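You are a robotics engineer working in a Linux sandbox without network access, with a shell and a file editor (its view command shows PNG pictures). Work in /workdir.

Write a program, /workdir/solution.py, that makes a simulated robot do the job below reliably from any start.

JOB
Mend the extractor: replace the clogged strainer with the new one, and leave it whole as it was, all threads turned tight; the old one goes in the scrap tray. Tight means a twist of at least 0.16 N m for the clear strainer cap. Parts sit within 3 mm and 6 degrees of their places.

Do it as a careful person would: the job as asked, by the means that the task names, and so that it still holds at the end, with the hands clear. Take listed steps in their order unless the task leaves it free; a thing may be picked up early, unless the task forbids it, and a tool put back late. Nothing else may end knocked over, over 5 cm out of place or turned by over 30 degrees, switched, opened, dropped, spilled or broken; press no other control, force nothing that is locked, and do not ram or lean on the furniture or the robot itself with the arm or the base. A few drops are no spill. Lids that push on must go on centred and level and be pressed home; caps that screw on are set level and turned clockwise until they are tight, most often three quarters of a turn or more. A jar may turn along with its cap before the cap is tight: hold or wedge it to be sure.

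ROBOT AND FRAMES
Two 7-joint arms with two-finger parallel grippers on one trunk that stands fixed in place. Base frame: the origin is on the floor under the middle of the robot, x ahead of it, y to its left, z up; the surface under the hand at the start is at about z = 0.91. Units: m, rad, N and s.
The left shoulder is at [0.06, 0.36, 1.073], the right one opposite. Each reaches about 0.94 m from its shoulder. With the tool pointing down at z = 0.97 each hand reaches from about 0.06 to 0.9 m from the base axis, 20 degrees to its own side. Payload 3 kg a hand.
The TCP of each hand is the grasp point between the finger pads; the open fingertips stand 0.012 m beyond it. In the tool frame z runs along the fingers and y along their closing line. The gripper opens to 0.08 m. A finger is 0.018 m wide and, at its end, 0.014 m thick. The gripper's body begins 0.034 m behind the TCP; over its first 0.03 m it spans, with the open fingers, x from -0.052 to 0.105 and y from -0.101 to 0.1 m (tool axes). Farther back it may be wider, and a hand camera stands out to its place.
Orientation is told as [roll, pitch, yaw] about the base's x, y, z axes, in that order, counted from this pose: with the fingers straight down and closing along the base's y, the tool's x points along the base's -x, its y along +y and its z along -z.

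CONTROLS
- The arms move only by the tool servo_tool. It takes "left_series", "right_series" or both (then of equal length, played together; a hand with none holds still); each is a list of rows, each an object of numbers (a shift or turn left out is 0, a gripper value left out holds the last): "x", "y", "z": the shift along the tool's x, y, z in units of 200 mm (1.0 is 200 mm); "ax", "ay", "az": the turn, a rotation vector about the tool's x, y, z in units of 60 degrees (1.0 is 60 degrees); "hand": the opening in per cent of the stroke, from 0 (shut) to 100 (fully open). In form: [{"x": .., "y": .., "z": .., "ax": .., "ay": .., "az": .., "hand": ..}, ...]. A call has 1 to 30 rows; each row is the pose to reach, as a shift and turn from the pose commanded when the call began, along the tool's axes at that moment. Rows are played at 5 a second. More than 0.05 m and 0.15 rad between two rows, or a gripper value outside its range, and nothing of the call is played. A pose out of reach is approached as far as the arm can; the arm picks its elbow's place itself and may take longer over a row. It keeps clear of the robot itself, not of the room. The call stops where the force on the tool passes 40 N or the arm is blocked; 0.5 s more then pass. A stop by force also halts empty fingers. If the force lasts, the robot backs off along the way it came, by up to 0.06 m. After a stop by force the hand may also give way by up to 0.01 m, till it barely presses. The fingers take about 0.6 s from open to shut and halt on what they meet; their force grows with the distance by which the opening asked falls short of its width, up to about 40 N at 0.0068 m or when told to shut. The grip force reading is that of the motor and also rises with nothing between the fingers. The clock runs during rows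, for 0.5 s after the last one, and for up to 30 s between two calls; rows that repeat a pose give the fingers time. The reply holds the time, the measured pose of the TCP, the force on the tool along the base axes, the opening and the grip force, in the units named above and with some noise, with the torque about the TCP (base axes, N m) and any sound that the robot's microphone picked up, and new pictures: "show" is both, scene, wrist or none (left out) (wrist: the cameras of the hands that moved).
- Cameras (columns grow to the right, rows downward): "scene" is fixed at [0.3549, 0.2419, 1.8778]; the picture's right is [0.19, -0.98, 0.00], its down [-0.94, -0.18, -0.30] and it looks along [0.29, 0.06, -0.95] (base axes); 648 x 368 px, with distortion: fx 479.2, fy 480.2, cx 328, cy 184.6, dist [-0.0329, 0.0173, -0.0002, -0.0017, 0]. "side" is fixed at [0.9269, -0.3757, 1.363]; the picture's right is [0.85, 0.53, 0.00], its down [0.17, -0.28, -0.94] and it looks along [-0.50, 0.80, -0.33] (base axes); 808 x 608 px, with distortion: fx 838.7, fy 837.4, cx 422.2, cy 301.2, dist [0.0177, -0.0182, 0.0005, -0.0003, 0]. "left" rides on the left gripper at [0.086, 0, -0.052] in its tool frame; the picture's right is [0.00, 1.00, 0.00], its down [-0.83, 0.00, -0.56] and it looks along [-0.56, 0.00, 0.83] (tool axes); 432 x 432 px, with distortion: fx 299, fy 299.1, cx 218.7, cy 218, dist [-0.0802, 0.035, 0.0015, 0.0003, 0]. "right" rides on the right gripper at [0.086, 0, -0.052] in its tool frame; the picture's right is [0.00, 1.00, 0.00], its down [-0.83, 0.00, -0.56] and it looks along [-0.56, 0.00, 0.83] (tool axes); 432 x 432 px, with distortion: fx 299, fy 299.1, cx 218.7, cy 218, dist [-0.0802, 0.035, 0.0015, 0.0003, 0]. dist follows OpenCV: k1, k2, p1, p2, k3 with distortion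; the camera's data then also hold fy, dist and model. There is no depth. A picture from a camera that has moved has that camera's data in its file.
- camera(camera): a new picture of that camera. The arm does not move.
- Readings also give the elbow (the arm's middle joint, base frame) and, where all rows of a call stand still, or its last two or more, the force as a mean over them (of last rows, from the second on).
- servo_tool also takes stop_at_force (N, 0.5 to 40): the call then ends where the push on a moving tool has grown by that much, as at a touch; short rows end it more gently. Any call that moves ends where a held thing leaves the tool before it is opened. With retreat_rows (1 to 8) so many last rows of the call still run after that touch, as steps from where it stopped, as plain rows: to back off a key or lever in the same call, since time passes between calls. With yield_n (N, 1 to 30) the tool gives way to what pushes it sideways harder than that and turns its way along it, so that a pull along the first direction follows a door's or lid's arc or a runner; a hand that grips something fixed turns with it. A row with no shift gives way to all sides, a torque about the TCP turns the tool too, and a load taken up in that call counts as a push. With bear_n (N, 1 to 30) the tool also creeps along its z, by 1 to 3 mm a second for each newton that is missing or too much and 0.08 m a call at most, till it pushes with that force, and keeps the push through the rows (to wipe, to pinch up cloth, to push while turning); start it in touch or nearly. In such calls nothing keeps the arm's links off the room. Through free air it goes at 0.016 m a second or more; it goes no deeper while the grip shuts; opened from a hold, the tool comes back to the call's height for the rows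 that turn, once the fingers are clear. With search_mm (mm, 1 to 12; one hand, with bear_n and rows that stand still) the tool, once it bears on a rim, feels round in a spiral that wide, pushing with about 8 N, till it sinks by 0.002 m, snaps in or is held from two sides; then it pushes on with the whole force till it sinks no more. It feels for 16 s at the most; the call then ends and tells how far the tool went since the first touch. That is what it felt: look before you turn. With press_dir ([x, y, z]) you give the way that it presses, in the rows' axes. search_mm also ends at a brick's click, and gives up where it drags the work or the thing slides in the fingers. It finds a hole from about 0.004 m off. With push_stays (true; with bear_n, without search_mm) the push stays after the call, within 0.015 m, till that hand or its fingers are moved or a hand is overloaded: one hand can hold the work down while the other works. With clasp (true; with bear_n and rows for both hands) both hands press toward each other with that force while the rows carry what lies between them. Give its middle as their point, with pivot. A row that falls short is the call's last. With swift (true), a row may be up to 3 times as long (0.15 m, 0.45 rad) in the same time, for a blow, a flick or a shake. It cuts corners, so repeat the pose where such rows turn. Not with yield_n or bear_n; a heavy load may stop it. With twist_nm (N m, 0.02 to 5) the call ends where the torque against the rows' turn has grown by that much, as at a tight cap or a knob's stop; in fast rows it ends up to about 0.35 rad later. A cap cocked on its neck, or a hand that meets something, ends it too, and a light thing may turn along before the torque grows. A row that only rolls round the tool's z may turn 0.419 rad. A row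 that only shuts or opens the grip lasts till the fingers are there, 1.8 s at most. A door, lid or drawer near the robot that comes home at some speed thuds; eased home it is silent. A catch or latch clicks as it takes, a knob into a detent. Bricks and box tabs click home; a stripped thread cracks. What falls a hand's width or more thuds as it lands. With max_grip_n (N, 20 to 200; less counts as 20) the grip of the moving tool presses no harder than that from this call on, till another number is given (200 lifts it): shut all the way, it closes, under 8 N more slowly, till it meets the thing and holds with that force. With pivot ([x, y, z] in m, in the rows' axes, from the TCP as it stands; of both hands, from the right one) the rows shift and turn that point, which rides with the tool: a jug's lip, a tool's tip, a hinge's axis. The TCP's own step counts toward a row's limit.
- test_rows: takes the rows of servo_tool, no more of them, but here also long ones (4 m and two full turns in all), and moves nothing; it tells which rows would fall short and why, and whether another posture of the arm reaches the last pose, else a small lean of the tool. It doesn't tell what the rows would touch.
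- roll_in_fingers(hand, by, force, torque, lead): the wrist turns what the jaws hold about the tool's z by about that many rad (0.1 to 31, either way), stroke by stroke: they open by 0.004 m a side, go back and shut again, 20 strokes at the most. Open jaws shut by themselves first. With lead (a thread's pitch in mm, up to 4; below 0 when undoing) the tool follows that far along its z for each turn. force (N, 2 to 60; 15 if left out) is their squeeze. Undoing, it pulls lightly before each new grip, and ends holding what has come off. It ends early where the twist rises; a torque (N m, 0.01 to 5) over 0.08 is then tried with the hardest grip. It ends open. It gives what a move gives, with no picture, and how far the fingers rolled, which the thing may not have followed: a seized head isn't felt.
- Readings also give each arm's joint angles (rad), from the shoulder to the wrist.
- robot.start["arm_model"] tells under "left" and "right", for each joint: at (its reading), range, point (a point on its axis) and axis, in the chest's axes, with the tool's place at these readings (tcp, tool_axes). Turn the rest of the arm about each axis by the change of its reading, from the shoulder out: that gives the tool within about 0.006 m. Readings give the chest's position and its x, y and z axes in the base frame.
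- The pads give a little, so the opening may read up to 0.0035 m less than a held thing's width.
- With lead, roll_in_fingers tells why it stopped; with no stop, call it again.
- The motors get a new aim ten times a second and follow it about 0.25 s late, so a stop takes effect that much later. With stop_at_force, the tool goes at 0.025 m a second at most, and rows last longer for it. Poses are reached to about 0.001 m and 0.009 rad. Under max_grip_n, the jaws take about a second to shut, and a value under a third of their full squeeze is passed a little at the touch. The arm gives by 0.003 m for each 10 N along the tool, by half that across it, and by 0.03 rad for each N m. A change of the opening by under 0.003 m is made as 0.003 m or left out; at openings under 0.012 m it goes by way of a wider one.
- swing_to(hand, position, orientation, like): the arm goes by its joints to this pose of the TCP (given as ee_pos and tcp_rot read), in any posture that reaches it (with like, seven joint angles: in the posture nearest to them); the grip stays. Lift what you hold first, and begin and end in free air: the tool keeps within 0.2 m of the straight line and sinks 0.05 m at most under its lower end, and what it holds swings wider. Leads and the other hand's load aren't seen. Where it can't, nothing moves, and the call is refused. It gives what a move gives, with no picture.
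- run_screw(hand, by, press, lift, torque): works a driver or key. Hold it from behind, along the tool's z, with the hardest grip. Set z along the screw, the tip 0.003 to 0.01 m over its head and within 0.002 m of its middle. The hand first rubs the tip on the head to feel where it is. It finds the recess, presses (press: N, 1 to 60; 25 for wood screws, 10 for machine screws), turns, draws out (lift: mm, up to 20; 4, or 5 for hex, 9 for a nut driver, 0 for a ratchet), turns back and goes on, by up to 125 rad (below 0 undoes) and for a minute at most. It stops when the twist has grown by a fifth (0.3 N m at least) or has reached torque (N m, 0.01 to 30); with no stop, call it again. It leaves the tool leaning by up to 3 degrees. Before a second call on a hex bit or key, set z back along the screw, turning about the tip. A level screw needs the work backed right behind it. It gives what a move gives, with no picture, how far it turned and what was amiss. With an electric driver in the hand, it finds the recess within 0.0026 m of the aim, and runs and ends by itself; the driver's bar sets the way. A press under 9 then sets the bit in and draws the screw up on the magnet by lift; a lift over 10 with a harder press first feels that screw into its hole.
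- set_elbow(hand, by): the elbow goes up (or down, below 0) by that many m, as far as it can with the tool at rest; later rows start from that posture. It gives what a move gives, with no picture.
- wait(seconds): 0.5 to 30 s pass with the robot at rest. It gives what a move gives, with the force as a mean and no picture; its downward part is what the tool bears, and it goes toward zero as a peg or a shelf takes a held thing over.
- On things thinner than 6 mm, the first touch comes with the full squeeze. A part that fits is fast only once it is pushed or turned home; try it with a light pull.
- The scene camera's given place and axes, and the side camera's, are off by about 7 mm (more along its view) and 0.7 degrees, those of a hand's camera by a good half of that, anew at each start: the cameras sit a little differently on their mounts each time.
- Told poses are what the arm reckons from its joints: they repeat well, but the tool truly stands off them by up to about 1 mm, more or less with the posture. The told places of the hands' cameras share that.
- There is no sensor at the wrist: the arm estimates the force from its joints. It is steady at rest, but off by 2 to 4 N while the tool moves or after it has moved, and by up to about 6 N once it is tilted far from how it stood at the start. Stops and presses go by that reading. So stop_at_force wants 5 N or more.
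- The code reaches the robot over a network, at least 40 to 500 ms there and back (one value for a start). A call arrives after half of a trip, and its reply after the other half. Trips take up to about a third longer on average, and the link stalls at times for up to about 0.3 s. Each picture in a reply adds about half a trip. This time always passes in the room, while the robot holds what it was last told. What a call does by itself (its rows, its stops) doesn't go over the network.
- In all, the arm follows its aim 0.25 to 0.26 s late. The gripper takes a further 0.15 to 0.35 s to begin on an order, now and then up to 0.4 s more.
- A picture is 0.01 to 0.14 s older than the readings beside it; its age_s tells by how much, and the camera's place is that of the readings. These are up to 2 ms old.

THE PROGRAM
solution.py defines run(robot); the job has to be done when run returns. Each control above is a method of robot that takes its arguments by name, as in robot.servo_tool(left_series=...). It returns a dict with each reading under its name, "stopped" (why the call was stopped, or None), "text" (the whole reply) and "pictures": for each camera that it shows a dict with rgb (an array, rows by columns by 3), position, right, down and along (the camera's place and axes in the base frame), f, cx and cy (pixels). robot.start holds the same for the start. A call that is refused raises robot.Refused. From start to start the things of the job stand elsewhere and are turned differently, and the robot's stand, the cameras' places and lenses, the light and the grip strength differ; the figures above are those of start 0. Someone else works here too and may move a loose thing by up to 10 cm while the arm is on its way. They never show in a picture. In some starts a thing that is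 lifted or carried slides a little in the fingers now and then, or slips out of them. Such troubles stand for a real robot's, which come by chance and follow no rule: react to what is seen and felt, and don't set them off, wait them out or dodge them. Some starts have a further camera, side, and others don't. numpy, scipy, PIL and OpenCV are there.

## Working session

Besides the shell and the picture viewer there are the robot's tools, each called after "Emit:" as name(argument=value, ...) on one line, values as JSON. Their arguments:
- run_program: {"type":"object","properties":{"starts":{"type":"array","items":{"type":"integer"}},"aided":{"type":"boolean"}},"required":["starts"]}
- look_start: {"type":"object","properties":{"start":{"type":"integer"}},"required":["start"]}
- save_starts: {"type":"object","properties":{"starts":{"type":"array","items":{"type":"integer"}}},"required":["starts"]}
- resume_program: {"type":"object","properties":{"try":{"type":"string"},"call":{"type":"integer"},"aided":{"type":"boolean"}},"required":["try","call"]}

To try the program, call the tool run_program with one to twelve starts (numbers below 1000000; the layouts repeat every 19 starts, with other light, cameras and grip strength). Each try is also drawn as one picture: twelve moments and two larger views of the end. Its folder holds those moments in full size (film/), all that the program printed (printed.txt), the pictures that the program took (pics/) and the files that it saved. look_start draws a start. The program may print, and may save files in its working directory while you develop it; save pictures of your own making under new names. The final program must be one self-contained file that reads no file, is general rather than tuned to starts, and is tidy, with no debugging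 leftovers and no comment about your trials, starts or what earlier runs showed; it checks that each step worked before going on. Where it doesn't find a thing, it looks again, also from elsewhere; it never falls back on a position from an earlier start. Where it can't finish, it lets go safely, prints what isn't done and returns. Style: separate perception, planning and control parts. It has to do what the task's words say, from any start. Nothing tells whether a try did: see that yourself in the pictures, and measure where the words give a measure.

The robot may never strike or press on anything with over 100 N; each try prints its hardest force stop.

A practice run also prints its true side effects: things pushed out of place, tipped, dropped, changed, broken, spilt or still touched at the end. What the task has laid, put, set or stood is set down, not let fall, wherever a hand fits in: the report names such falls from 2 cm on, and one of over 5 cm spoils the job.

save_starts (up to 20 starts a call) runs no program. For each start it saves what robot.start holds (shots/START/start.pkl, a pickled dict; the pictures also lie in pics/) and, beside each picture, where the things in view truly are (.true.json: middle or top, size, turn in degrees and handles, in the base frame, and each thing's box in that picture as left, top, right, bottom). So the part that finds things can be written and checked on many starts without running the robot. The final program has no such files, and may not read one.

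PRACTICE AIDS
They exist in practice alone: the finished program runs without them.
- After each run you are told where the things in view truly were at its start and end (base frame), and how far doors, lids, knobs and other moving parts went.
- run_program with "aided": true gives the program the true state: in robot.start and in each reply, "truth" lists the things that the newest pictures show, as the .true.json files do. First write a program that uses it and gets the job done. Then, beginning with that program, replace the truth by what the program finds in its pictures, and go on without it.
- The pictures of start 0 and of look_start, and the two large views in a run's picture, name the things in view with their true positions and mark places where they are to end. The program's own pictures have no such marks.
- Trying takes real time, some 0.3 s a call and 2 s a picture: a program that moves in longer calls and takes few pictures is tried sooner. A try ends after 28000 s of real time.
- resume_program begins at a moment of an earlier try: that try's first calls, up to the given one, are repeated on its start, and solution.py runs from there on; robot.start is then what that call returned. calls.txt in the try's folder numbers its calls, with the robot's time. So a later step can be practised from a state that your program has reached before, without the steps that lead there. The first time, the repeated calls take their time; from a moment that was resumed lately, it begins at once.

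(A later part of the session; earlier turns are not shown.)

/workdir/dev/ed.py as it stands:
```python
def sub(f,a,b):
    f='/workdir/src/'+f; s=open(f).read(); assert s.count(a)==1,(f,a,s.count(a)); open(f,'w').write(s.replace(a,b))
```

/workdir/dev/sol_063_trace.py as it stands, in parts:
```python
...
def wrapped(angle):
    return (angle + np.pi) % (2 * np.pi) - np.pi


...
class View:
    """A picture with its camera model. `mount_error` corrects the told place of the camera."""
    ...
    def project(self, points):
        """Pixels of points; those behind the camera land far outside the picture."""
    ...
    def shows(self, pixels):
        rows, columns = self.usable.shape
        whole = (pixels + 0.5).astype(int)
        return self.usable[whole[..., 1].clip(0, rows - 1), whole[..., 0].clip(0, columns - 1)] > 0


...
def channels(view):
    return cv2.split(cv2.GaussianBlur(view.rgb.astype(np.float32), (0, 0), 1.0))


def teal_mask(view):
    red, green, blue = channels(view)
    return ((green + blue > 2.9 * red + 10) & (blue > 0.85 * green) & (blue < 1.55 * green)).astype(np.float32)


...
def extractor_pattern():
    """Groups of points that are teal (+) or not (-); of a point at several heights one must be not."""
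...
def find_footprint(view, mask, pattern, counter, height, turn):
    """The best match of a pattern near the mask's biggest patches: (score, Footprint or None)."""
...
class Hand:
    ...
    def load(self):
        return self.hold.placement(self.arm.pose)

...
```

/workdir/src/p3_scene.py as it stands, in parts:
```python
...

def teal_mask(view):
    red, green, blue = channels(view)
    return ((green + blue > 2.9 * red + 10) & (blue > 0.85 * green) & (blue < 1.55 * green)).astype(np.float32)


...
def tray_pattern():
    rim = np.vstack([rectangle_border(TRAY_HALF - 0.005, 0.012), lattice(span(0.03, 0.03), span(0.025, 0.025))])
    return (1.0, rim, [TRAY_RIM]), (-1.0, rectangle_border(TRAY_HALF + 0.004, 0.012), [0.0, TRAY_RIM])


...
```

Emit:
resume_program(try="063_start544", call=139)

```text
start 544: the program ran to its end; ended at 277 s after 7 calls; force stops 0; side effects: ex clogged is still touched; picture: runs/064_start544/film.png
truly, at the start (base frame, m): strainer middle [0.309, 0.481, 0.938], turned 180.0 degrees; clear strainer cap middle [0.43, 0.492, 1.02], turned -90.0 degrees; clogged strainer middle [0.43, 0.492, 1.013], turned -90.0 degrees; scrap top [0.311, 0.337, 0.914], turned -158.0 degrees; dirty beaker middle [0.58, 0.01, 0.946], turned -30.0 degrees; extractor middle [0.43, 0.535, 0.964], turned -90.0 degrees; scrap tray middle [0.311, 0.337, 0.922], turned -158.0 degrees; medium measuring cylinder middle [0.75, 0.28, 1.01], turned -90.0 degrees
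truly, at the end (base frame, m): strainer middle [0.309, 0.481, 0.938], turned 180.0 degrees; clear strainer cap middle [0.461, 0.364, 0.935], turned -50.0 degrees; clogged strainer middle [0.311, 0.338, 0.986], turned -132.0 degrees; scrap top [0.311, 0.337, 0.914], turned -158.0 degrees; scrap tray middle [0.311, 0.337, 0.922], turned -158.0 degrees; extractor middle [0.43, 0.535, 0.964], turned -90.0 degrees; dirty beaker middle [0.58, 0.01, 0.946], turned -30.0 degrees; kitchen scale tare button middle [0.714, 0.465, 0.929], slid to -0.0 (shut 0.0, open 0.002); medium measuring cylinder middle [0.75, 0.28, 1.01], turned -90.0 degrees
truly, parts that move: kitchen scale tare button slides from 0 (shut) to 2 (open) mm: -0 at the start, -0 to -0 on the way, -0 at the end
start [0.428 0.491 1.065] y0.90 [-0.23 -0.48 -0.1   2.56 -0.06  1.05  0.61] elbow [-0.012  0.352  1.392] stretch 0.364
across [0.398 0.452 1.065] y0.72 [-0.18 -0.62 -0.08  2.67 -0.06  1.09  0.5 ] elbow [-0.055  0.346  1.378] stretch 0.332
across [0.369 0.415 1.064] y0.56 [-0.11 -0.76 -0.06  2.77 -0.05  1.13  0.42] elbow [-0.097  0.347  1.359] stretch 0.302
across [0.34  0.376 1.066] y0.37 [-0.02 -0.9  -0.03  2.84 -0.03  1.2   0.34] elbow [-0.136  0.358  1.334] stretch 0.279
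across [0.309 0.338 1.065] y0.20 [ 0.08 -1.04  0.01  2.9   0.01  1.27  0.28] elbow [-0.17   0.377  1.305] stretch 0.258
down [0.31  0.339 1.045] y0.19 [ 0.08 -1.01  0.    2.94  0.01  1.22  0.27] elbow [-0.164  0.377  1.31 ] stretch 0.245
down [0.31  0.338 1.024] y0.20 [ 0.08 -1.    0.01  2.99  0.01  1.15  0.28] elbow [-0.161  0.376  1.312] stretch 0.229
down [0.31  0.338 1.004] y0.20 [ 0.08 -0.98  0.01  3.04  0.01  1.08  0.28] elbow [-0.156  0.376  1.318] stretch 0.215
{'at': [-0.10664, -0.74508, -0.11938, 2.15758, -0.08221, 1.72491, -0.20717], 'range': [[-2.86234, 2.86234], [-1.72788, 1.72788], [-2.86234, 2.86234], [0.10472, 3.03687], [-2.86234, 2.86234], [-0.57596, 3.12414], [-3.64774, 2.07694]], 'point': [[0.06, 0.36, 0.0], [0.06, 0.36, 0.0], [-0.153, 0.3372, 0.2323], [-0.0942, 0.3534, 0.2878], [0.2633, 0.4354, 0.4281], [0.2633, 0.4354, 0.4281], [0.3495, 0.4536, 0.3211]], 'axis': [[0.0, 0.0, -1.0], [-0.1065, 0.9943, 0.0], [0.6742, 0.0722, -0.735], [-0.1928, 0.9779, -0.0808], [-0.967, -0.2033, -0.1537], [-0.2058, 0.9786, 0.0003], [-0.0002, -0.0003, 1.0]], 'slides': [False, False, False, False, False, False, False], 'tcp': [0.3495, 0.4536, 0.2211], 'tool_axes': [[-1.0, -0.0002, -0.0002], [-0.0002, 1.0, 0.0003], [0.0002, 0.0003, -1.0]]}
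```

Emit:
save_starts(starts=[19012,19031,19050,19069,19088,19107,19126,19145,19164,19183,19202,19221])

```text
shots/19012: start.pkl, pics/000_scene.true.json, pics/000_right.true.json, pics/000_left.true.json, pics/000_side.true.json
shots/19031: start.pkl, pics/000_scene.true.json, pics/000_right.true.json, pics/000_left.true.json, pics/000_side.true.json
shots/19050: start.pkl, pics/000_scene.true.json, pics/000_right.true.json, pics/000_left.true.json, pics/000_side.true.json
shots/19069: start.pkl, pics/000_scene.true.json, pics/000_right.true.json, pics/000_left.true.json, pics/000_side.true.json
shots/19088: start.pkl, pics/000_scene.true.json, pics/000_right.true.json, pics/000_left.true.json, pics/000_side.true.json
shots/19107: start.pkl, pics/000_scene.true.json, pics/000_right.true.json, pics/000_left.true.json, pics/000_side.true.json
shots/19126: start.pkl, pics/000_scene.true.json, pics/000_right.true.json, pics/000_left.true.json, pics/000_side.true.json
shots/19145: start.pkl, pics/000_scene.true.json, pics/000_right.true.json, pics/000_left.true.json, pics/000_side.true.json
shots/19164: start.pkl, pics/000_scene.true.json, pics/000_right.true.json, pics/000_left.true.json, pics/000_side.true.json
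shots/19183: start.pkl, pics/000_scene.true.json, pics/000_right.true.json, pics/000_left.true.json, pics/000_side.true.json
shots/19202: start.pkl, pics/000_scene.true.json, pics/000_right.true.json, pics/000_left.true.json, pics/000_side.true.json
shots/19221: start.pkl, pics/000_scene.true.json, pics/000_right.true.json, pics/000_left.true.json, pics/000_side.true.json
```

```bash
cd /workdir; ls shots | tr '\n' ' '; ls shots/19012 shots/19012/pics; python3 -c "
import json;print(json.dumps(json.load(open('shots/19012/pics/000_scene.true.json')))[:700])"
```

```text
0 1 10 11 12 13 14 15 16 17 18 19 19012 19031 19050 19069 19088 19107 19126 19145 19164 19183 19202 19221 2 3 4 5 6 7 8 9 shots/19012:
pics
start.pkl

shots/19012/pics:
000_left.json
000_left.png
000_left.true.json
000_right.json
000_right.png
000_right.true.json
000_scene.json
000_scene.png
000_scene.true.json
000_side.json
000_side.png
000_side.true.json
{"time_s": 0.0, "things": [{"name": "strainer", "centre": [0.309, 0.481, 0.938], "size": [0.027, 0.027, 0.056], "yaw": 180.0, "tilt": 0, "foot_top_z": [0.91, 0.966], "box": [348, 179, 362, 202]}, {"name": "clear strainer cap", "centre": [0.43, 0.492, 1.02], "size": [0.05, 0.05, 0.05], "yaw": -90.0, "tilt": 0, "foot_top_z": [0.995, 1.045], "box": [402, 161, 430, 194]}, {"name": "clogged strainer", "centre": [0.43, 0.492, 1.013], "size": [0.027, 0.027, 0.056], "yaw": -90.0, "tilt": 0, "foot_top_z": [0.985, 1.041], "box": [408, 167, 424, 186]}, {"name": "scrap", "top": [0.311, 0.337, 0.914], "size": [0.104, 0.084], "yaw": -158.0}, {"name": "dirty beaker", "centre": [0.58, 0.01, 0.946], "size": 
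```

```bash
cd /workdir && cat > dev/t_near.py <<'EOF'
import json, glob, numpy as np, os
S=np.array([.06,.36])
for n in sorted(int(x) for x in os.listdir('shots')):
    T={}
    for f in glob.glob(f'shots/{n}/pics/*.true.json'):
        for t in json.load(open(f))['things']: T[t['name']]=t
    o=[]
    for k in ('strainer','clear strainer cap','scrap tray'):
        if k in T:
            c=np.array(T[k]['centre'][:2]); o.append('%s %s d=%.3f'%(k[:5],c,np.linalg.norm(c-S)))
    print(n,n%19,*o,sep='  ')
EOF
python3 dev/t_near.py
```

```text
0  0  strai [0.685 0.184] d=0.649  clear [0.68  0.442] d=0.625  scrap [0.607 0.327] d=0.548
1  1  strai [0.549 0.448] d=0.497  clear [0.68  0.392] d=0.621  scrap [0.587 0.177] d=0.558
2  2  strai [0.482 0.391] d=0.423  clear [0.63  0.392] d=0.571  scrap [0.645 0.255] d=0.594
3  3  strai [0.701 0.129] d=0.681  clear [0.78  0.392] d=0.721
4  4  strai [0.583 0.279] d=0.529  clear [0.73  0.392] d=0.671  scrap [0.708 0.274] d=0.654
5  5  strai [0.602 0.133] d=0.588  clear [0.73  0.392] d=0.671  scrap [0.706 0.223] d=0.660
6  6  strai [0.568 0.268] d=0.516  clear [0.68  0.442] d=0.625  scrap [0.67  0.286] d=0.614
7  7  strai [0.524 0.306] d=0.467  clear [0.63  0.392] d=0.571  scrap [0.645 0.255] d=0.594
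8  8  strai [0.628 0.35 ] d=0.568  clear [0.73  0.392] d=0.671  scrap [0.669 0.19 ] d=0.632
9  9  strai [0.563 0.304] d=0.506  clear [0.68  0.442] d=0.625  scrap [0.661 0.31 ] d=0.603
10  10  strai [0.515 0.299] d=0.459  clear [0.63  0.442] d=0.576  scrap [0.645 0.305] d=0.588
11  11  strai [0.622 0.25 ] d=0.573  clear [0.73  0.392] d=0.671  scrap [0.73  0.256] d=0.678
12  12  strai [0.309 0.481] d=0.277  clear [0.43  0.492] d=0.393  scrap [0.311 0.337] d=0.252
13  13  strai [0.606 0.339] d=0.546  clear [0.73  0.392] d=0.671
14  14  strai [0.599 0.389] d=0.540  clear [0.73  0.392] d=0.671  scrap [0.676 0.235] d=0.629
15  15  strai [0.615 0.214] d=0.574  clear [0.63  0.392] d=0.571  scrap [0.506 0.198] d=0.475
16  16  strai [0.611 0.323] d=0.552  clear [0.73  0.392] d=0.671  scrap [0.716 0.255] d=0.664
17  17  strai [0.612 0.441] d=0.558  clear [0.73  0.392] d=0.671  scrap [0.601 0.272] d=0.548
18  18  strai [0.693 0.141] d=0.670  clear [0.73  0.392] d=0.671  scrap [0.699 0.247] d=0.649
19  0  strai [0.685 0.184] d=0.649  clear [0.68  0.442] d=0.625  scrap [0.607 0.327] d=0.548
19012  12  strai [0.309 0.481] d=0.277  clear [0.43  0.492] d=0.393  scrap [0.311 0.337] d=0.252
19031  12  strai [0.309 0.481] d=0.277  clear [0.43  0.492] d=0.393  scrap [0.311 0.337] d=0.252
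19050  12  strai [0.309 0.481] d=0.277  clear [0.43  0.492] d=0.393  scrap [0.311 0.337] d=0.252
19069  12  strai [0.309 0.481] d=0.277  clear [0.43  0.492] d=0.393  scrap [0.311 0.337] d=0.252
19088  12  strai [0.309 0.481] d=0.277  clear [0.43  0.492] d=0.393  scrap [0.311 0.337] d=0.252
19107  12  strai [0.309 0.481] d=0.277  clear [0.43  0.492] d=0.393  scrap [0.311 0.337] d=0.252
19126  12  strai [0.309 0.481] d=0.277  clear [0.43  0.492] d=0.393  scrap [0.311 0.337] d=0.252
19145  12  strai [0.309 0.481] d=0.277  clear [0.43  0.492] d=0.393  scrap [0.311 0.337] d=0.252
19164  12  strai [0.309 0.481] d=0.277  clear [0.43  0.492] d=0.393  scrap [0.311 0.337] d=0.252
19183  12  strai [0.309 0.481] d=0.277  clear [0.43  0.492] d=0.393  scrap [0.311 0.337] d=0.252
19202  12  strai [0.309 0.481] d=0.277  clear [0.43  0.492] d=0.393  scrap [0.311 0.337] d=0.252
19221  12  strai [0.309 0.481] d=0.277  clear [0.43  0.492] d=0.393  scrap [0.311 0.337] d=0.252
```

```bash
cd /workdir && ls runs/063_start544/pics | head -30 | tr '\n' ' '; cat mt.py; cat src/p1_view.py; sed -n 1,60p src/p2_outline.py; cat dev/common.py
```

```text
000_left.json 000_left.png 000_right.json 000_right.png 000_scene.json 000_scene.png 000_side.json 000_side.png 002_scene.json 002_scene.png 004_left.json 004_left.png 007_left.json 007_left.png 012_left.json 012_left.png 014_left.json 014_left.png 017_left.json 017_left.png 019_left.json 019_left.png 022_left.json 022_left.png 027_left.json 027_left.png 031_scene.json 031_scene.png 033_left.json 033_left.png import sys,cv2,numpy as np
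# usage: mt.py out cols scale files...
out,cols,sc=sys.argv[1],int(sys.argv[2]),float(sys.argv[3])
ims=[]
for f in sys.argv[4:]:
    im=cv2.imread(f); im=cv2.resize(im,None,fx=sc,fy=sc,interpolation=cv2.INTER_CUBIC if sc>1 else cv2.INTER_AREA)
    cv2.putText(im,'/'.join(f.split('/')[-3::2])[-28:],(5,16),0,0.5,(0,255,255),1); ims.append(im)
h=max(i.shape[0] for i in ims); w=max(i.shape[1] for i in ims)
ims=[cv2.copyMakeBorder(i,0,h-i.shape[0],0,w-i.shape[1],0) for i in ims]
while len(ims)%cols: ims.append(ims[0]*0)
cv2.imwrite(out,np.vstack([np.hstack(ims[k:k+cols]) for k in range(0,len(ims),cols)]))
# ---------------------------------------------------------------------------------------------------------
# Perception
# ---------------------------------------------------------------------------------------------------------

class View:
    """A picture with its camera model. `mount_error` corrects the told place of the camera."""

    def __init__(self, picture, mount_error=None):
        self.rgb = np.ascontiguousarray(picture["rgb"])
        self.usable = np.pad(np.ones(np.array(self.rgb.shape[:2]) - 4, np.uint8), 2)
        self.cache = {}
        self.focal = np.array([picture["f"], picture.get("fy", picture["f"])])
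        self.middle = np.array([picture["cx"], picture["cy"]])
        self.dist = np.array(picture.get("dist", np.zeros(5)), float)
        axes = np.array([picture["right"], picture["down"], picture["along"]]).T
        self.told_axes = Rotation.from_matrix(axes).as_matrix()
        self.told_position = np.array(picture["position"], float)
        self.correct(np.zeros(6) if mount_error is None else mount_error)

    def correct(self, mount_error):
        self.position = self.told_position + self.told_axes @ mount_error[:3]
        self.axes = self.told_axes @ Rotation.from_rotvec(mount_error[3:]).as_matrix()

    def project(self, points):
        """Pixels of points; those behind the camera land far outside the picture."""
        local = (points - self.position) @ self.axes
        depth = np.maximum(local[..., 2], 1e-3)
        x, y = np.clip(local[..., 0] / depth, -2, 2), np.clip(local[..., 1] / depth, -2, 2)
        x = np.where(local[..., 2] > 1e-3, x, 2)
        k1, k2, p1, p2, k3 = self.dist
        r2 = x * x + y * y
        radial = 1 + r2 * (k1 + r2 * (k2 + r2 * k3))
        u = x * radial + 2 * p1 * x * y + p2 * (r2 + 2 * x * x)
        v = y * radial + p1 * (r2 + 2 * y * y) + 2 * p2 * x * y
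        return np.stack([u, v], -1) * self.focal + self.middle

    def rays(self, pixels):
        matrix = np.array([[self.focal[0], 0, self.middle[0]], [0, self.focal[1], self.middle[1]], [0, 0, 1]])
        flat = cv2.undistortPoints(np.array(pixels, float).reshape(-1, 1, 2), matrix, self.dist)[:, 0]
        return unit(np.c_[flat, np.ones(len(flat))] @ self.axes.T)

    def on_level(self, pixels, height):
        """Where the pixels' rays meet the level plane at that height."""
        rays = self.rays(pixels)
        return self.position + rays * ((height - self.position[2]) / np.minimum(rays[:, 2], -1e-3))[:, None]

    def hide(self, corners):
        """Leaves out of account what lies behind the convex body with these corners."""
        cv2.fillConvexPoly(self.usable, cv2.convexHull(self.project(corners).round().astype(np.int32)), 0)

    def shows(self, pixels):
        rows, columns = self.usable.shape
        whole = (pixels + 0.5).astype(int)
        return self.usable[whole[..., 1].clip(0, rows - 1), whole[..., 0].clip(0, columns - 1)] > 0


def hand_view(picture, mount_error, pose, opening):
    """A hand camera's view without the fingers and the shade next to their pads."""
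    view = View(picture, mount_error)
    corners = np.vstack([lattice([-0.010, 0.010], [-0.003, 0.017], [-0.009, 0.014]),
                         lattice([-0.013, 0.013], [0.010, 0.040], [-0.034])]) + [0, opening / 2, 0]
    for side in (1, -1):
        view.hide(pose.to_base(corners * [1, side, 1]))
    return view


def sample(image, pixels):
    """Bilinear values of an image at an array of pixels."""
    flat = pixels.reshape(-1, 2).astype(np.float32)
    padded = np.zeros((-(-len(flat) // 1024) * 1024, 2), np.float32)
    padded[:len(flat)] = flat
    values = cv2.remap(image, padded.reshape(-1, 1024, 2), None, cv2.INTER_LINEAR, borderMode=cv2.BORDER_REPLICATE)
    return values.reshape(len(padded), -1)[:len(flat)].reshape(pixels.shape[:-1] + image.shape[2:])
@dataclass(frozen=True)
class Part:
    """A round part. Heights count from its foot. A tone tells whether an edge is brighter (+1) or darker (-1)
    on its inner or lower side, or may look either way (0)."""
    name: str
    height: float
    radius: float
    sections: tuple          # radius, from height, to height, tone
    rings: tuple = ()        # radius, height, tone, weight: lines round the wall
    discs: tuple = ()        # radius, height, tone, side: inner circles, seen from above (+1) or below (-1)
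    grip_force: float = 25.0
    grip_depth: float = 0.011        # of the TCP under its end
    tint: tuple = None       # of its head: log of red over green and of green over blue

    @property
    def width(self):
        return 2 * self.radius

    def rest_height(self, tilt):
        """Of its middle over a level support."""
        return self.height / 2 * np.abs(np.cos(tilt)) + self.radius * np.abs(np.sin(tilt))


CAP = Part("cap", 0.050, 0.025, ((0.0253, 0.0, 0.0148, -1), (0.0250, 0.0148, 0.050, 1)),
           rings=((0.0253, 0.0148, -1, 1.0),), discs=((0.0202, 0.0485, 1, 1), (0.0202, 0.0, 0, -1)),
           grip_force=200.0, grip_depth=0.017)
NEW = Part("new strainer", 0.056, 0.0135, ((0.0133, 0.0, 0.045, 1), (0.0136, 0.045, 0.056, 0)),
           rings=((0.0135, 0.006, 1, 0.4), (0.0135, 0.045, -1, 0.7), (0.0135, 0.056, 0, 0.4)), tint=(0.05, 0.1))
OLD = Part("clogged strainer", 0.056, 0.0135, ((0.0132, 0.0, 0.045, 0), (0.0136, 0.045, 0.056, 0)),
           rings=((0.0132, 0.006, 0, 0.3), (0.0135, 0.045, 0, 0.5), (0.0135, 0.056, 0, 0.4)), tint=(0.3, 0.42))
FLANGE = Part("flange", 0.010, 0.027, ((0.0269, 0.0, 0.010, -1),))
CLOSED = Part("flange with cap", 0.060, 0.027,
              ((0.0269, 0.0, 0.0100, -1), (0.0253, 0.0100, 0.0248, -1), (0.0250, 0.0248, 0.060, 1)),
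              rings=((0.0253, 0.0248, -1, 1.0),), discs=((0.0202, 0.0585, 1, 1),))
COARSE, FINE = 8, 24         # points on each line or arc of an outline


def outline(part, centres, axes, eye, n):
    """Points on the edges of a part as seen from `eye`, for many poses at once.

    Gives points, their tangents, the side that counts as outside, weights and the inside's tone."""
    axis = axes[:, None]
    foot = centres[:, None] - axis * part.height / 2
    eye_height = ((eye - foot) * axis).sum(-1, keepdims=True)
    sideways = eye - foot - eye_height * axis + 1e-7
    front = unit(sideways)
    beside = np.cross(axis, front)
    distance = np.linalg.norm(sideways, axis=-1, keepdims=True)
    steps = ((np.arange(n) + 0.5) / n).astype(centres.dtype)[None, :, None]
    pieces = []

    def add(points, tangents, outside, length, tone):
        shape = points.shape
        pieces.append((points, np.broadcast_to(tangents, shape), np.broadcast_to(outside, shape),
                       *(np.broadcast_to(values, shape[:2] + (1,))[..., 0] for values in (length / n, tone))))

    def arc(radius, height, start, end, outside, tone, weight=1.0):
        angle = start + (end - start) * steps
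        radial = np.cos(angle) * front + np.sin(angle) * beside
        add(foot + height * axis + radius * radial, np.cross(axis, radial), radial if outside is None else outside,
import pickle,glob,sys,time
MIN_EXTRACTOR_SCORE=MIN_TRAY_SCORE=0
for f in sorted(glob.glob('/workdir/src/p[0-5]*.py')): exec(compile(open(f).read(),f,'exec'))
np.set_printoptions(precision=2,suppress=True,linewidth=200)
key=lambda s:int(s.split('start')[1])
RUNS=sorted(glob.glob('/workdir/runs/009_start*')+glob.glob('/workdir/runs/010_start*')+['/workdir/runs/008_start1'],key=key)
DROPS=sorted(glob.glob('/workdir/runs/011_start*'),key=key)
def data(r): return pickle.load(open(r+'/data.pkl','rb'))
NAMES={'clear strainer cap':CAP,'strainer':NEW,'clogged strainer':OLD}
def draw(v,part,c,a,im=None,S=3,col=(0,255,0)):
    if im is None: im=cv2.resize(v.rgb,None,fx=S,fy=S,interpolation=cv2.INTER_CUBIC)
    px,nm,w,t=edges_in_view(v,part,c[None],a[None],20)
    for p,ww in zip(px[0],w[0]):
        if ww>0: cv2.circle(im,tuple(np.round((p+.5)*S-.5).astype(int).tolist()),1,col,-1)
    return im
def pose_of(e):
    r,p,y=Rotation.from_matrix(e['R']*[-1,1,-1]).as_euler('xyz'); return Pose(e['p'],y,p,r)
def staged(D):
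    stage=0; order=['clear strainer cap','clogged strainer','strainer','clear strainer cap']; prev=''
    for e in D[10:-1]:
        if e['tag']=='hover' and prev in('left','socket'): stage+=1
        prev=e['tag']; yield stage,order[stage],e
def tile(ims,cols,out='/workdir/v/a.png'):
    ims=list(ims)
    while len(ims)%cols: ims.append(ims[0]*0)
    cv2.imwrite(out,np.vstack([np.hstack(ims[k:k+cols]) for k in range(0,len(ims),cols)])[...,::-1])
def hv(e,x=None): return hand_view(e['pic'],x,pose_of(e),e['w'])
def scene_of(e,D,cc):
    K=e['known']; t=K['scrap']
    return Scene(cc[2]-.105,cc[1]+.168,Footprint(cc[:2],np.pi/2),Footprint(np.array(t['top'][:2]),np.radians(t['yaw'])))
```

```bash
cd /workdir && python3 mt.py v/a.png 2 1 runs/063_start544/pics/004_left.png runs/063_start544/pics/033_left.png && cat src/p5_calibrate.py && cat > dev/t_spot.py <<'EOF'
import json,glob,sys,os
for f in sorted(glob.glob('/workdir/src/p[0-5]*.py')): exec(compile(open(f).read(),f,'exec'))
np.set_printoptions(precision=3,suppress=True,linewidth=200)
def load(f):
    d=json.load(open(f[:-4]+'.json')); d['rgb']=cv2.imread(f)[...,::-1]; return View(d)
NECK={n%19:[t['centre'][:2] for t in json.load(open(f'/workdir/shots/{n}/pics/000_scene.true.json'))['things'] if t['name']=='clear strainer cap'][0] for n in range(19)}
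for r in sorted(sum((glob.glob('/workdir/runs/%s_start*'%k) for k in sys.argv[1:]),[])):
    n=int(r.split('start')[1]); o=[]
    for f in (sorted(glob.glob(r+'/pics/00[1-9]_scene.png'))[0], sorted(glob.glob(r+'/pics/00[1-9]_left.png'))[0]):
        v=load(f); s,fp=find_footprint(v,teal_mask(v),extractor_pattern(),.91,.055,2*np.pi)
        o.append('%.2f err %.3f yaw %.2f'%(s,np.linalg.norm(fp.xy-NECK[n%19]),fp.yaw))
    print(n,n%19,*o,sep='  |  ')
EOF
python3 dev/t_spot.py 040 051 052 063
```

```text
def deck_features(view, around, level):
    """SIFT features of the picture as laid flat on a level: pixels, descriptors and directions."""
    step, half = 0.0006, 0.2
    offsets = span(half, step)
    pixels = view.project(at_height(np.stack(np.meshgrid(offsets, offsets), -1) + around, level))
    keys, descriptors = cv2.SIFT_create(contrastThreshold=0.015).detectAndCompute(
        cv2.cvtColor(sample(view.rgb, pixels), cv2.COLOR_RGB2GRAY),
        cv2.erode(view.shows(pixels).astype(np.uint8), np.ones((15, 15))))
    small = [i for i, key in enumerate(keys) if key.size < 14]
    if len(small) < 2:
        return None
    xy = around + offsets[0] + (np.array([keys[i].pt for i in small]) - 0.25) * step
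    return view.project(at_height(xy, level)), descriptors[small], np.array([keys[i].angle for i in small])


def matched_rays(views, around, level):
    """Rows of two view numbers and the two rays, in camera axes, to one and the same feature."""
    features = {i: found for i, view in enumerate(views) if (found := deck_features(view, around, level))}
    rays = {i: views[i].rays(found[0]) @ views[i].axes for i, found in features.items()}
    rows = []
    for i, j in combinations(features, 2):
        for best, second in cv2.BFMatcher().knnMatch(features[i][1], features[j][1], k=2):
            turn = (features[i][2][best.queryIdx] - features[j][2][best.trainIdx] + 180) % 360 - 180
            if best.distance < 0.75 * second.distance and abs(turn) < 20:
                rows.append([i, j, *rays[i][best.queryIdx], *rays[j][best.trainIdx]])
    return np.unique(np.reshape(rows, (-1, 8)), axis=0)


def ray_gaps(views, matches):
    """By how many pixels each pair of matched rays miss each other."""
    first, second = matches[:, 0].astype(int), matches[:, 1].astype(int)
    axes, positions = np.array([view.axes for view in views]), np.array([view.position for view in views])
    a = np.einsum("nij,nj->ni", axes[first], matches[:, 2:5])
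    b = np.einsum("nij,nj->ni", axes[second], matches[:, 5:8])
    baseline, normal = positions[second] - positions[first], np.cross(a, b)
    squared = (normal * normal).sum(1) + 1e-12
    ranges = [(np.cross(baseline, ray) * normal).sum(1) / squared for ray in (a, b)]
    return (baseline * normal).sum(1) / np.sqrt(squared) / (np.hypot(*ranges) + 1e-6) * views[0].focal[0]


def calibrate_mount(views, around, counter):
    """The hand camera's mounting error and the closed cap's place, from views all round the cap.

    Matched rays have to meet, and the cap's outline, whose size is known, has to fit in every view."""
    matches = matched_rays(views, around, counter + DECK)
    sigmas = np.repeat([0.004, 0.008], 3)

    def mount_misfit(x):
        for view in views:
            view.correct(x * sigmas)
        return np.r_[ray_gaps(views, matches), 0.3 * x]

    def whole_misfit(x):
        return np.r_[mount_misfit(x[:6]), edge_gaps(views, edges, CLOSED, centre + 0.003 * x[6:], UP)]

    x = np.zeros(9)
    for scale in (4, 1, 0.4):
        x[:6] = least_squares(mount_misfit, x[:6], loss="cauchy", f_scale=scale).x
    mount_misfit(x[:6])
    guess = Placement(at_height(around, counter + DECK + CLOSED.height / 2), UP)
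    centre = fit_near(views, CLOSED, guess, reach=0.028, rise=0.006).placement.centre
    for reach in (5, 3, 2):
        edges = [measure_edges(view, CLOSED, centre + 0.003 * x[6:], UP, reach) for view in views]
        x = least_squares(whole_misfit, x, loss="cauchy", f_scale=0.5).x
        mount_misfit(x[:6])
    return x[:6] * sigmas, sighting_at(views, CLOSED, centre + 0.003 * x[6:], UP)
501  |  7  |  0.82 err 0.017 yaw 1.57  |  0.72 err 0.006 yaw 1.60
502  |  8  |  0.87 err 0.016 yaw 1.55  |  0.86 err 0.003 yaw 1.57
503  |  9  |  0.76 err 0.010 yaw 1.50  |  0.80 err 0.001 yaw 1.57
504  |  10  |  0.38 err 0.011 yaw 1.60  |  0.86 err 0.007 yaw 1.57
505  |  11  |  0.63 err 0.001 yaw 1.57  |  0.88 err 0.005 yaw 1.60
506  |  12  |  0.38 err 0.010 yaw 1.60  |  0.85 err 0.003 yaw 1.57
507  |  13  |  0.75 err 0.020 yaw 1.55  |  0.81 err 0.004 yaw 1.60
508  |  14  |  0.79 err 0.008 yaw 1.57  |  0.77 err 0.004 yaw 1.57
509  |  15  |  1.00 err 0.012 yaw 1.60  |  0.86 err 0.001 yaw 1.57
510  |  16  |  0.94 err 0.021 yaw 1.55  |  0.71 err 0.004 yaw 1.57
521  |  8  |  0.90 err 0.008 yaw 1.57  |  0.82 err 0.003 yaw 1.58
522  |  9  |  0.84 err 0.009 yaw 1.58  |  0.76 err 0.004 yaw 1.57
523  |  10  |  0.49 err 0.011 yaw 4.73  |  0.86 err 0.002 yaw 1.57
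524  |  11  |  0.83 err 0.003 yaw 1.55  |  0.71 err 0.009 yaw 1.57
525  |  12  |  0.84 err 0.012 yaw 1.53  |  0.88 err 0.004 yaw 1.57
526  |  13  |  0.88 err 0.015 yaw 1.57  |  0.84 err 0.004 yaw 1.60
527  |  14  |  0.88 err 0.009 yaw 1.55  |  0.87 err 0.006 yaw 1.57
528  |  15  |  0.84 err 0.013 yaw 1.57  |  0.88 err 0.003 yaw 1.60Traceback (most recent call last):
  File "/workdir/dev/t_spot.py", line 11, in <module>
    o.append('%.2f err %.3f yaw %.2f'%(s,np.linalg.norm(fp.xy-NECK[n%19]),fp.yaw))
                                                        ^^^^^
AttributeError: 'NoneType' object has no attribute 'xy'
```

View /workdir/v/a.png

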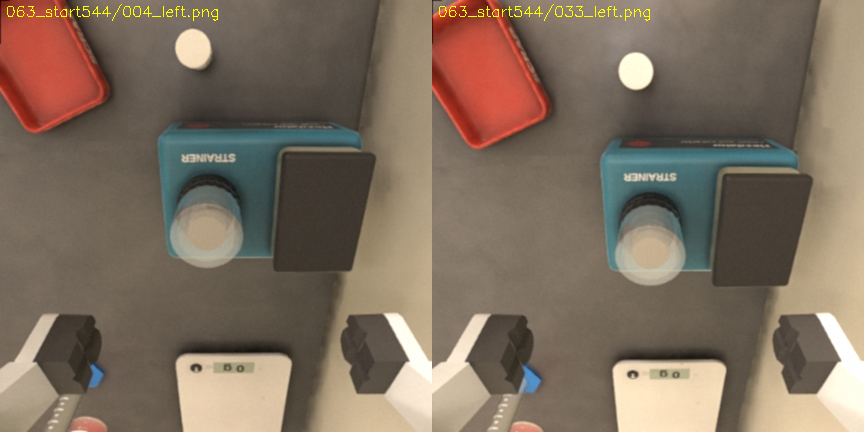

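```bash
cd /workdir && sed -i 's/o.append(\(.*\))$/o.append(\1 if fp else "none")/' dev/t_spot.py && python3 dev/t_spot.py 051 052 063 | tail -22; cat > dev/t_teal.py <<'EOF'
import sys; sys.argv=sys.argv[:1]
exec(open('/workdir/dev/t_spot.py').read())
ims=[]
for f in ('063_start544/pics/004_left','063_start544/pics/033_left','063_start544/pics/002_scene'):
    v=load('/workdir/runs/'+f+'.png'); m=teal_mask(v); im=v.rgb.copy(); im[m>0]=(255,0,255); ims.append(cv2.resize(im,(int(im.shape[1]*432/im.shape[0]),432)))
v=load('/workdir/runs/063_start544/pics/004_left.png'); print([v.rgb[y-2:y+3,x-2:x+3].mean((0,1)).round() for x,y in ((250,200),(170,170),(250,145),(260,240),(100,250))])
cv2.imwrite('/workdir/v/a.png',np.hstack(ims)[...,::-1])
EOF
python3 dev/t_teal.py
```

```text
529  |  16  |  none  |  0.90 err 0.013 yaw 1.55
530  |  17  |  0.86 err 0.003 yaw 1.60  |  0.85 err 0.001 yaw 1.57
531  |  18  |  0.86 err 0.012 yaw 1.57  |  0.87 err 0.005 yaw 1.57
532  |  0  |  0.74 err 0.012 yaw 1.60  |  0.85 err 0.005 yaw 1.57
533  |  1  |  0.81 err 0.012 yaw 1.57  |  0.89 err 0.005 yaw 1.57
534  |  2  |  0.72 err 0.010 yaw 1.55  |  0.80 err 0.003 yaw 1.58
535  |  3  |  1.08 err 0.008 yaw 1.57  |  0.82 err 0.006 yaw 1.57
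536  |  4  |  0.33 err 0.009 yaw 1.60  |  0.87 err 0.012 yaw 1.55
537  |  5  |  0.62 err 0.015 yaw 1.57  |  0.77 err 0.001 yaw 1.57
538  |  6  |  0.61 err 0.005 yaw 1.55  |  0.90 err 0.006 yaw 1.57
539  |  7  |  0.80 err 0.009 yaw 1.57  |  0.79 err 0.002 yaw 1.57
540  |  8  |  0.78 err 0.021 yaw 1.55  |  0.89 err 0.002 yaw 1.60
541  |  9  |  0.42 err 0.013 yaw 1.57  |  0.82 err 0.006 yaw 1.58
542  |  10  |  0.51 err 0.010 yaw 1.57  |  0.81 err 0.005 yaw 1.58
543  |  11  |  0.89 err 0.009 yaw 1.57  |  0.88 err 0.006 yaw 1.57
544  |  12  |  0.43 err 0.016 yaw 3.07  |  0.37 err 0.103 yaw 0.00
545  |  13  |  0.79 err 0.015 yaw 1.60  |  0.86 err 0.008 yaw 1.55
546  |  14  |  0.87 err 0.013 yaw 1.55  |  0.78 err 0.001 yaw 1.55
547  |  15  |  0.72 err 0.012 yaw 1.53  |  0.77 err 0.001 yaw 1.57
548  |  16  |  0.34 err 0.007 yaw 1.62  |  0.82 err 0.008 yaw 1.55
549  |  17  |  0.76 err 0.022 yaw 1.50  |  0.69 err 0.002 yaw 1.57
550  |  18  |  0.78 err 0.008 yaw 1.53  |  0.73 err 0.002 yaw 1.57
[array([57., 75., 74.]), array([ 79., 110., 111.]), array([ 72., 105., 107.]), array([66., 85., 82.]), array([114., 102.,  88.])]
```

View /workdir/v/a.png

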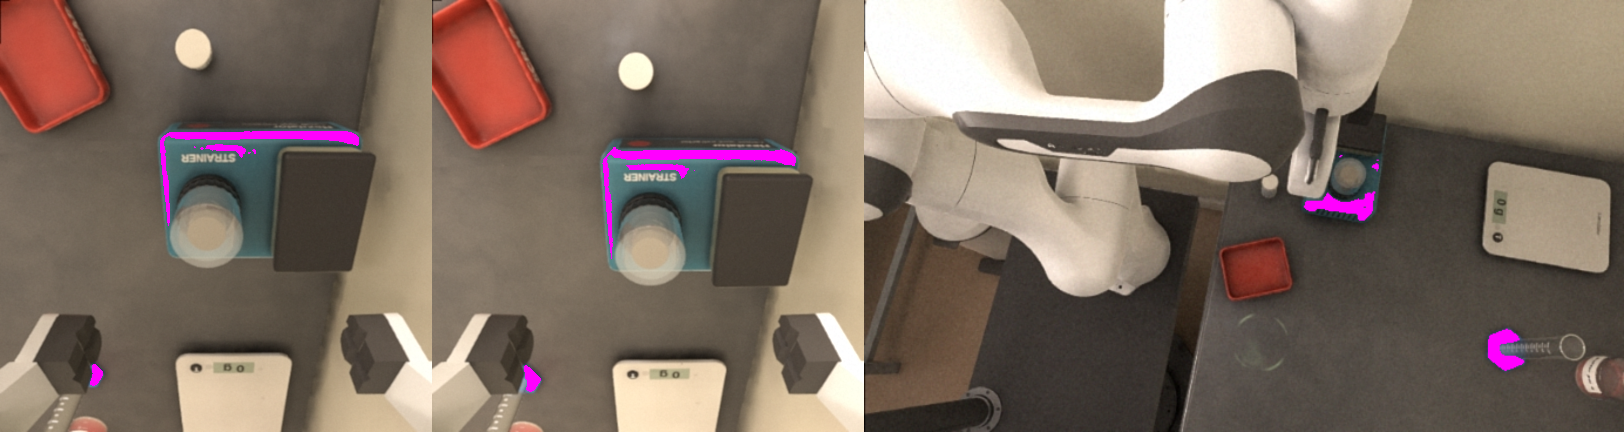

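```bash
cd /workdir && nproc && cat > dev/t_teal2.py <<'EOF'
import sys; sys.argv=sys.argv[:1]
exec(open('/workdir/dev/t_spot.py').read())
from multiprocessing import Pool
TRAY={}
for n in range(19):
    for f in glob.glob(f'/workdir/shots/{n}/pics/*.true.json'):
        for t in json.load(open(f))['things']:
            if t['name']=='scrap tray': TRAY[n]=t['centre'][:2]
def bal(view):
    ch=np.array(channels(view))+3
    g=np.median((ch/ch[1]).reshape(3,-1)[:,::7],1)
    return ch/g[:,None,None], g
def mk(k,o):
    def f(view):
        (r,g,b),_=bal(view); return ((g+b>k*r+o)&(b>.85*g)&(b<1.55*g)).astype(np.float32)
    return f
V={'old':teal_mask,'2.9':mk(2.9,10),'2.7':mk(2.7,10),'2.5':mk(2.5,10),'2.35':mk(2.35,10)}
def one(f):
    cv2.setNumThreads(1)
    n=int(f.split('start')[1].split('/')[0]); v=load(f); o=[]
    for m in V.values():
        s,fp=find_footprint(v,m(v),extractor_pattern(),.91,.055,2*np.pi)
        o.append((s,np.linalg.norm(fp.xy-NECK[n%19]) if fp else 9, abs(wrapped(fp.yaw-1.57)) if fp else 9))
    return n,np.array(o),bal(v)[1]
if __name__=='__main__':
    runs={}
    for r in sorted(glob.glob('/workdir/runs/0[1-6]*_start*')):
        if glob.glob(r+'/pics/002_scene.png') and glob.glob(r+'/pics/00[3-9]_left.png'): runs[r.split('start')[1]]=r
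    for kind,fs in (('scene',[r+'/pics/002_scene.png' for r in runs.values()]),('hand',[sorted(glob.glob(r+'/pics/00[3-9]_left.png'))[0] for r in runs.values()])):
        with Pool(4) as p: R=p.map(one,fs)
        A=np.array([r[1] for r in R]); G=np.array([r[2] for r in R]); print(kind,len(R),'cast',G.min(0),G.max(0))
        for i,k in enumerate(V):
            s,e,y=A[:,i].T; ok=s>.35
            print(' ',k,'score pct',np.percentile(s,[0,2,10,50]),'found',ok.sum(),'err>.028',[(R[j][0],round(s[j],2),round(e[j],3)) for j in np.flatnonzero(ok&(e>.028))],'yaw wrong',(ok&(y>.3)).sum(),'err95 %.3f'%np.percentile(e[ok],95))
EOF
time python3 dev/t_teal2.py
```

```text
2
scene 57 cast [1.004 1.    0.793] [1.222 1.    0.96 ]
  old score pct [0.    0.04  0.377 0.783] found 53 err>.028 [] yaw wrong 4 err95 0.021
  2.9 score pct [0.574 0.744 0.853 0.961] found 57 err>.028 [] yaw wrong 2 err95 0.019
  2.7 score pct [0.598 0.749 0.923 0.997] found 57 err>.028 [] yaw wrong 1 err95 0.019
  2.5 score pct [0.65  0.797 0.962 1.02 ] found 57 err>.028 [(549, np.float64(0.93), np.float64(0.028))] yaw wrong 1 err95 0.021
  2.35 score pct [0.68  0.834 0.984 1.039] found 57 err>.028 [] yaw wrong 1 err95 0.021
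hand 57 cast [1.026 1.    0.829] [1.137 1.    0.967]
  old score pct [0.375 0.694 0.73  0.823] found 57 err>.028 [(544, np.float64(0.37), np.float64(0.103))] yaw wrong 1 err95 0.009
  2.9 score pct [0.775 0.832 0.853 0.881] found 57 err>.028 [] yaw wrong 0 err95 0.009
  2.7 score pct [0.839 0.846 0.854 0.874] found 57 err>.028 [] yaw wrong 0 err95 0.009
  2.5 score pct [0.822 0.834 0.851 0.87 ] found 57 err>.028 [] yaw wrong 0 err95 0.009
  2.35 score pct [0.843 0.844 0.86  0.881] found 57 err>.028 [] yaw wrong 0 err95 0.008
real	0m46.583s
user	1m15.623s
sys	0m15.262s
```

```bash
cd /workdir && cat dev/ed.py && python3 - <<'EOF'
import sys; sys.path.insert(0,'dev')
from ed import sub
sub('p3_scene.py','''def teal_mask(view):
    red, green, blue = channels(view)
    return ((green + blue > 2.9 * red + 10) & (blue > 0.85 * green) & (blue < 1.55 * green)).astype(np.float32)
''','''def without_cast(view):
    """The channels balanced on what fills most of the picture, which is grey."""
    colours = np.array(channels(view)) + 3
    cast = np.median((colours / colours[1])[:, ::4, ::4], axis=(1, 2))
    return colours / cast.clip(0.84, 1.17)[:, None, None]


def teal_mask(view):
    red, green, blue = without_cast(view)
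    return ((green + blue > 2.6 * red + 10) & (blue > 0.85 * green) & (blue < 1.55 * green)).astype(np.float32)
''')
EOF
cat > dev/t_teal3.py <<'EOF'
import sys; sys.argv=sys.argv[:1]
exec(open('/workdir/dev/t_teal2.py').read().split('def one')[0])
def old(view):
    red, green, blue = channels(view)
    return ((green + blue > 2.9 * red + 10) & (blue > 0.85 * green) & (blue < 1.55 * green)).astype(np.float32)
def redb(view):
    red, green, blue = without_cast(view)
    return ((red > 1.6 * green + 5) & (red > 1.6 * blue + 5)).astype(np.float32)
def one(f):
    cv2.setNumThreads(1)
    n=int(f.split('start')[1].split('/')[0]); v=load(f); o=[]
    for m in (old,teal_mask):
        s,fp=find_footprint(v,m(v),extractor_pattern(),.91,.055,2*np.pi)
        o.append((s,np.linalg.norm(fp.xy-NECK[n%19]) if fp else 9))
    for m in (red_mask,redb):
        s,fp=find_footprint(v,m(v),tray_pattern(),.91,.015,np.pi)
        o.append((s,np.linalg.norm(fp.xy-TRAY[n%19]) if fp and n%19 in TRAY else 9))
    return np.array(o),bool(v.shows(v.project(np.r_[NECK[n%19],.985]))),bool(n%19 in TRAY and v.shows(v.project(np.r_[TRAY[n%19],.92]))), n%19 in TRAY
if __name__=='__main__':
    fs=[]
    for f in sorted(sum((glob.glob('/workdir/runs/%s_start*/pics/*_left.png'%k) for k in ('040','051','052','063','046')),[])):
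        d=json.load(open(f[:-4]+'.json'))
        if d['position'][2]>1.2 and '/000_' not in f: fs.append(f)
    print(len(fs))
    with Pool(2) as p: R=p.map(one,fs)
    pickle.dump((fs,R),open('/workdir/dev/teal3.pkl','wb'))
EOF
sed -i 's/^import json,glob,sys,os/import json,glob,sys,os,pickle/' dev/t_spot.py; time python3 dev/t_teal3.py; python3 - <<'EOF'
import pickle,numpy as np
np.set_printoptions(precision=2,suppress=True,linewidth=200)
fs,R=pickle.load(open('/workdir/dev/teal3.pkl','rb')); A=np.array([r[0] for r in R]); vis=np.array([r[1:] for r in R])
for i,k in enumerate(('teal old','teal new','red raw','red bal')):
    s,e=A[:,i].T; v=vis[:,i//2]; known=vis[:,2]|(i<2); good=v&(e<.025); bad=known&(e>=.025)&(s>0)
    print(k,'visible',v.sum(),'good',good.sum(),'score pct',np.percentile(s[good],[0,1,5,50]),'bad scores',np.sort(s[bad])[::-1][:10])
    print([fs[j][14:] for j in np.flatnonzero(bad)[np.argsort(-s[bad])[:3]]])
EOF
```

```text
def sub(f,a,b):
    f='/workdir/src/'+f; s=open(f).read(); assert s.count(a)==1,(f,a,s.count(a)); open(f,'w').write(s.replace(a,b))
286
teal old visible 276 good 274 score pct [0.43 0.64 0.69 0.86] bad scores [0.59 0.37 0.29 0.29 0.29]
['052_start538/pics/125_left.png', '063_start544/pics/004_left.png', '063_start543/pics/274_left.png']
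teal new visible 276 good 275 score pct [0.71 0.72 0.73 0.91] bad scores [0.6  0.3  0.29 0.29 0.28]
['052_start538/pics/125_left.png', '046_start515/pics/276_left.png', '063_start543/pics/234_left.png']
red raw visible 224 good 221 score pct [0.35 0.52 0.57 0.95] bad scores [0.45 0.43 0.43]
['051_start524/pics/017_left.png', '063_start543/pics/017_left.png', '040_start505/pics/017_left.png']
red bal visible 224 good 221 score pct [0.36 0.53 0.57 0.95] bad scores [0.45 0.43 0.43]
['051_start524/pics/017_left.png', '063_start543/pics/017_left.png', '040_start505/pics/017_left.png']
real	1m4.830s
user	1m42.645s
sys	0m20.930s
```

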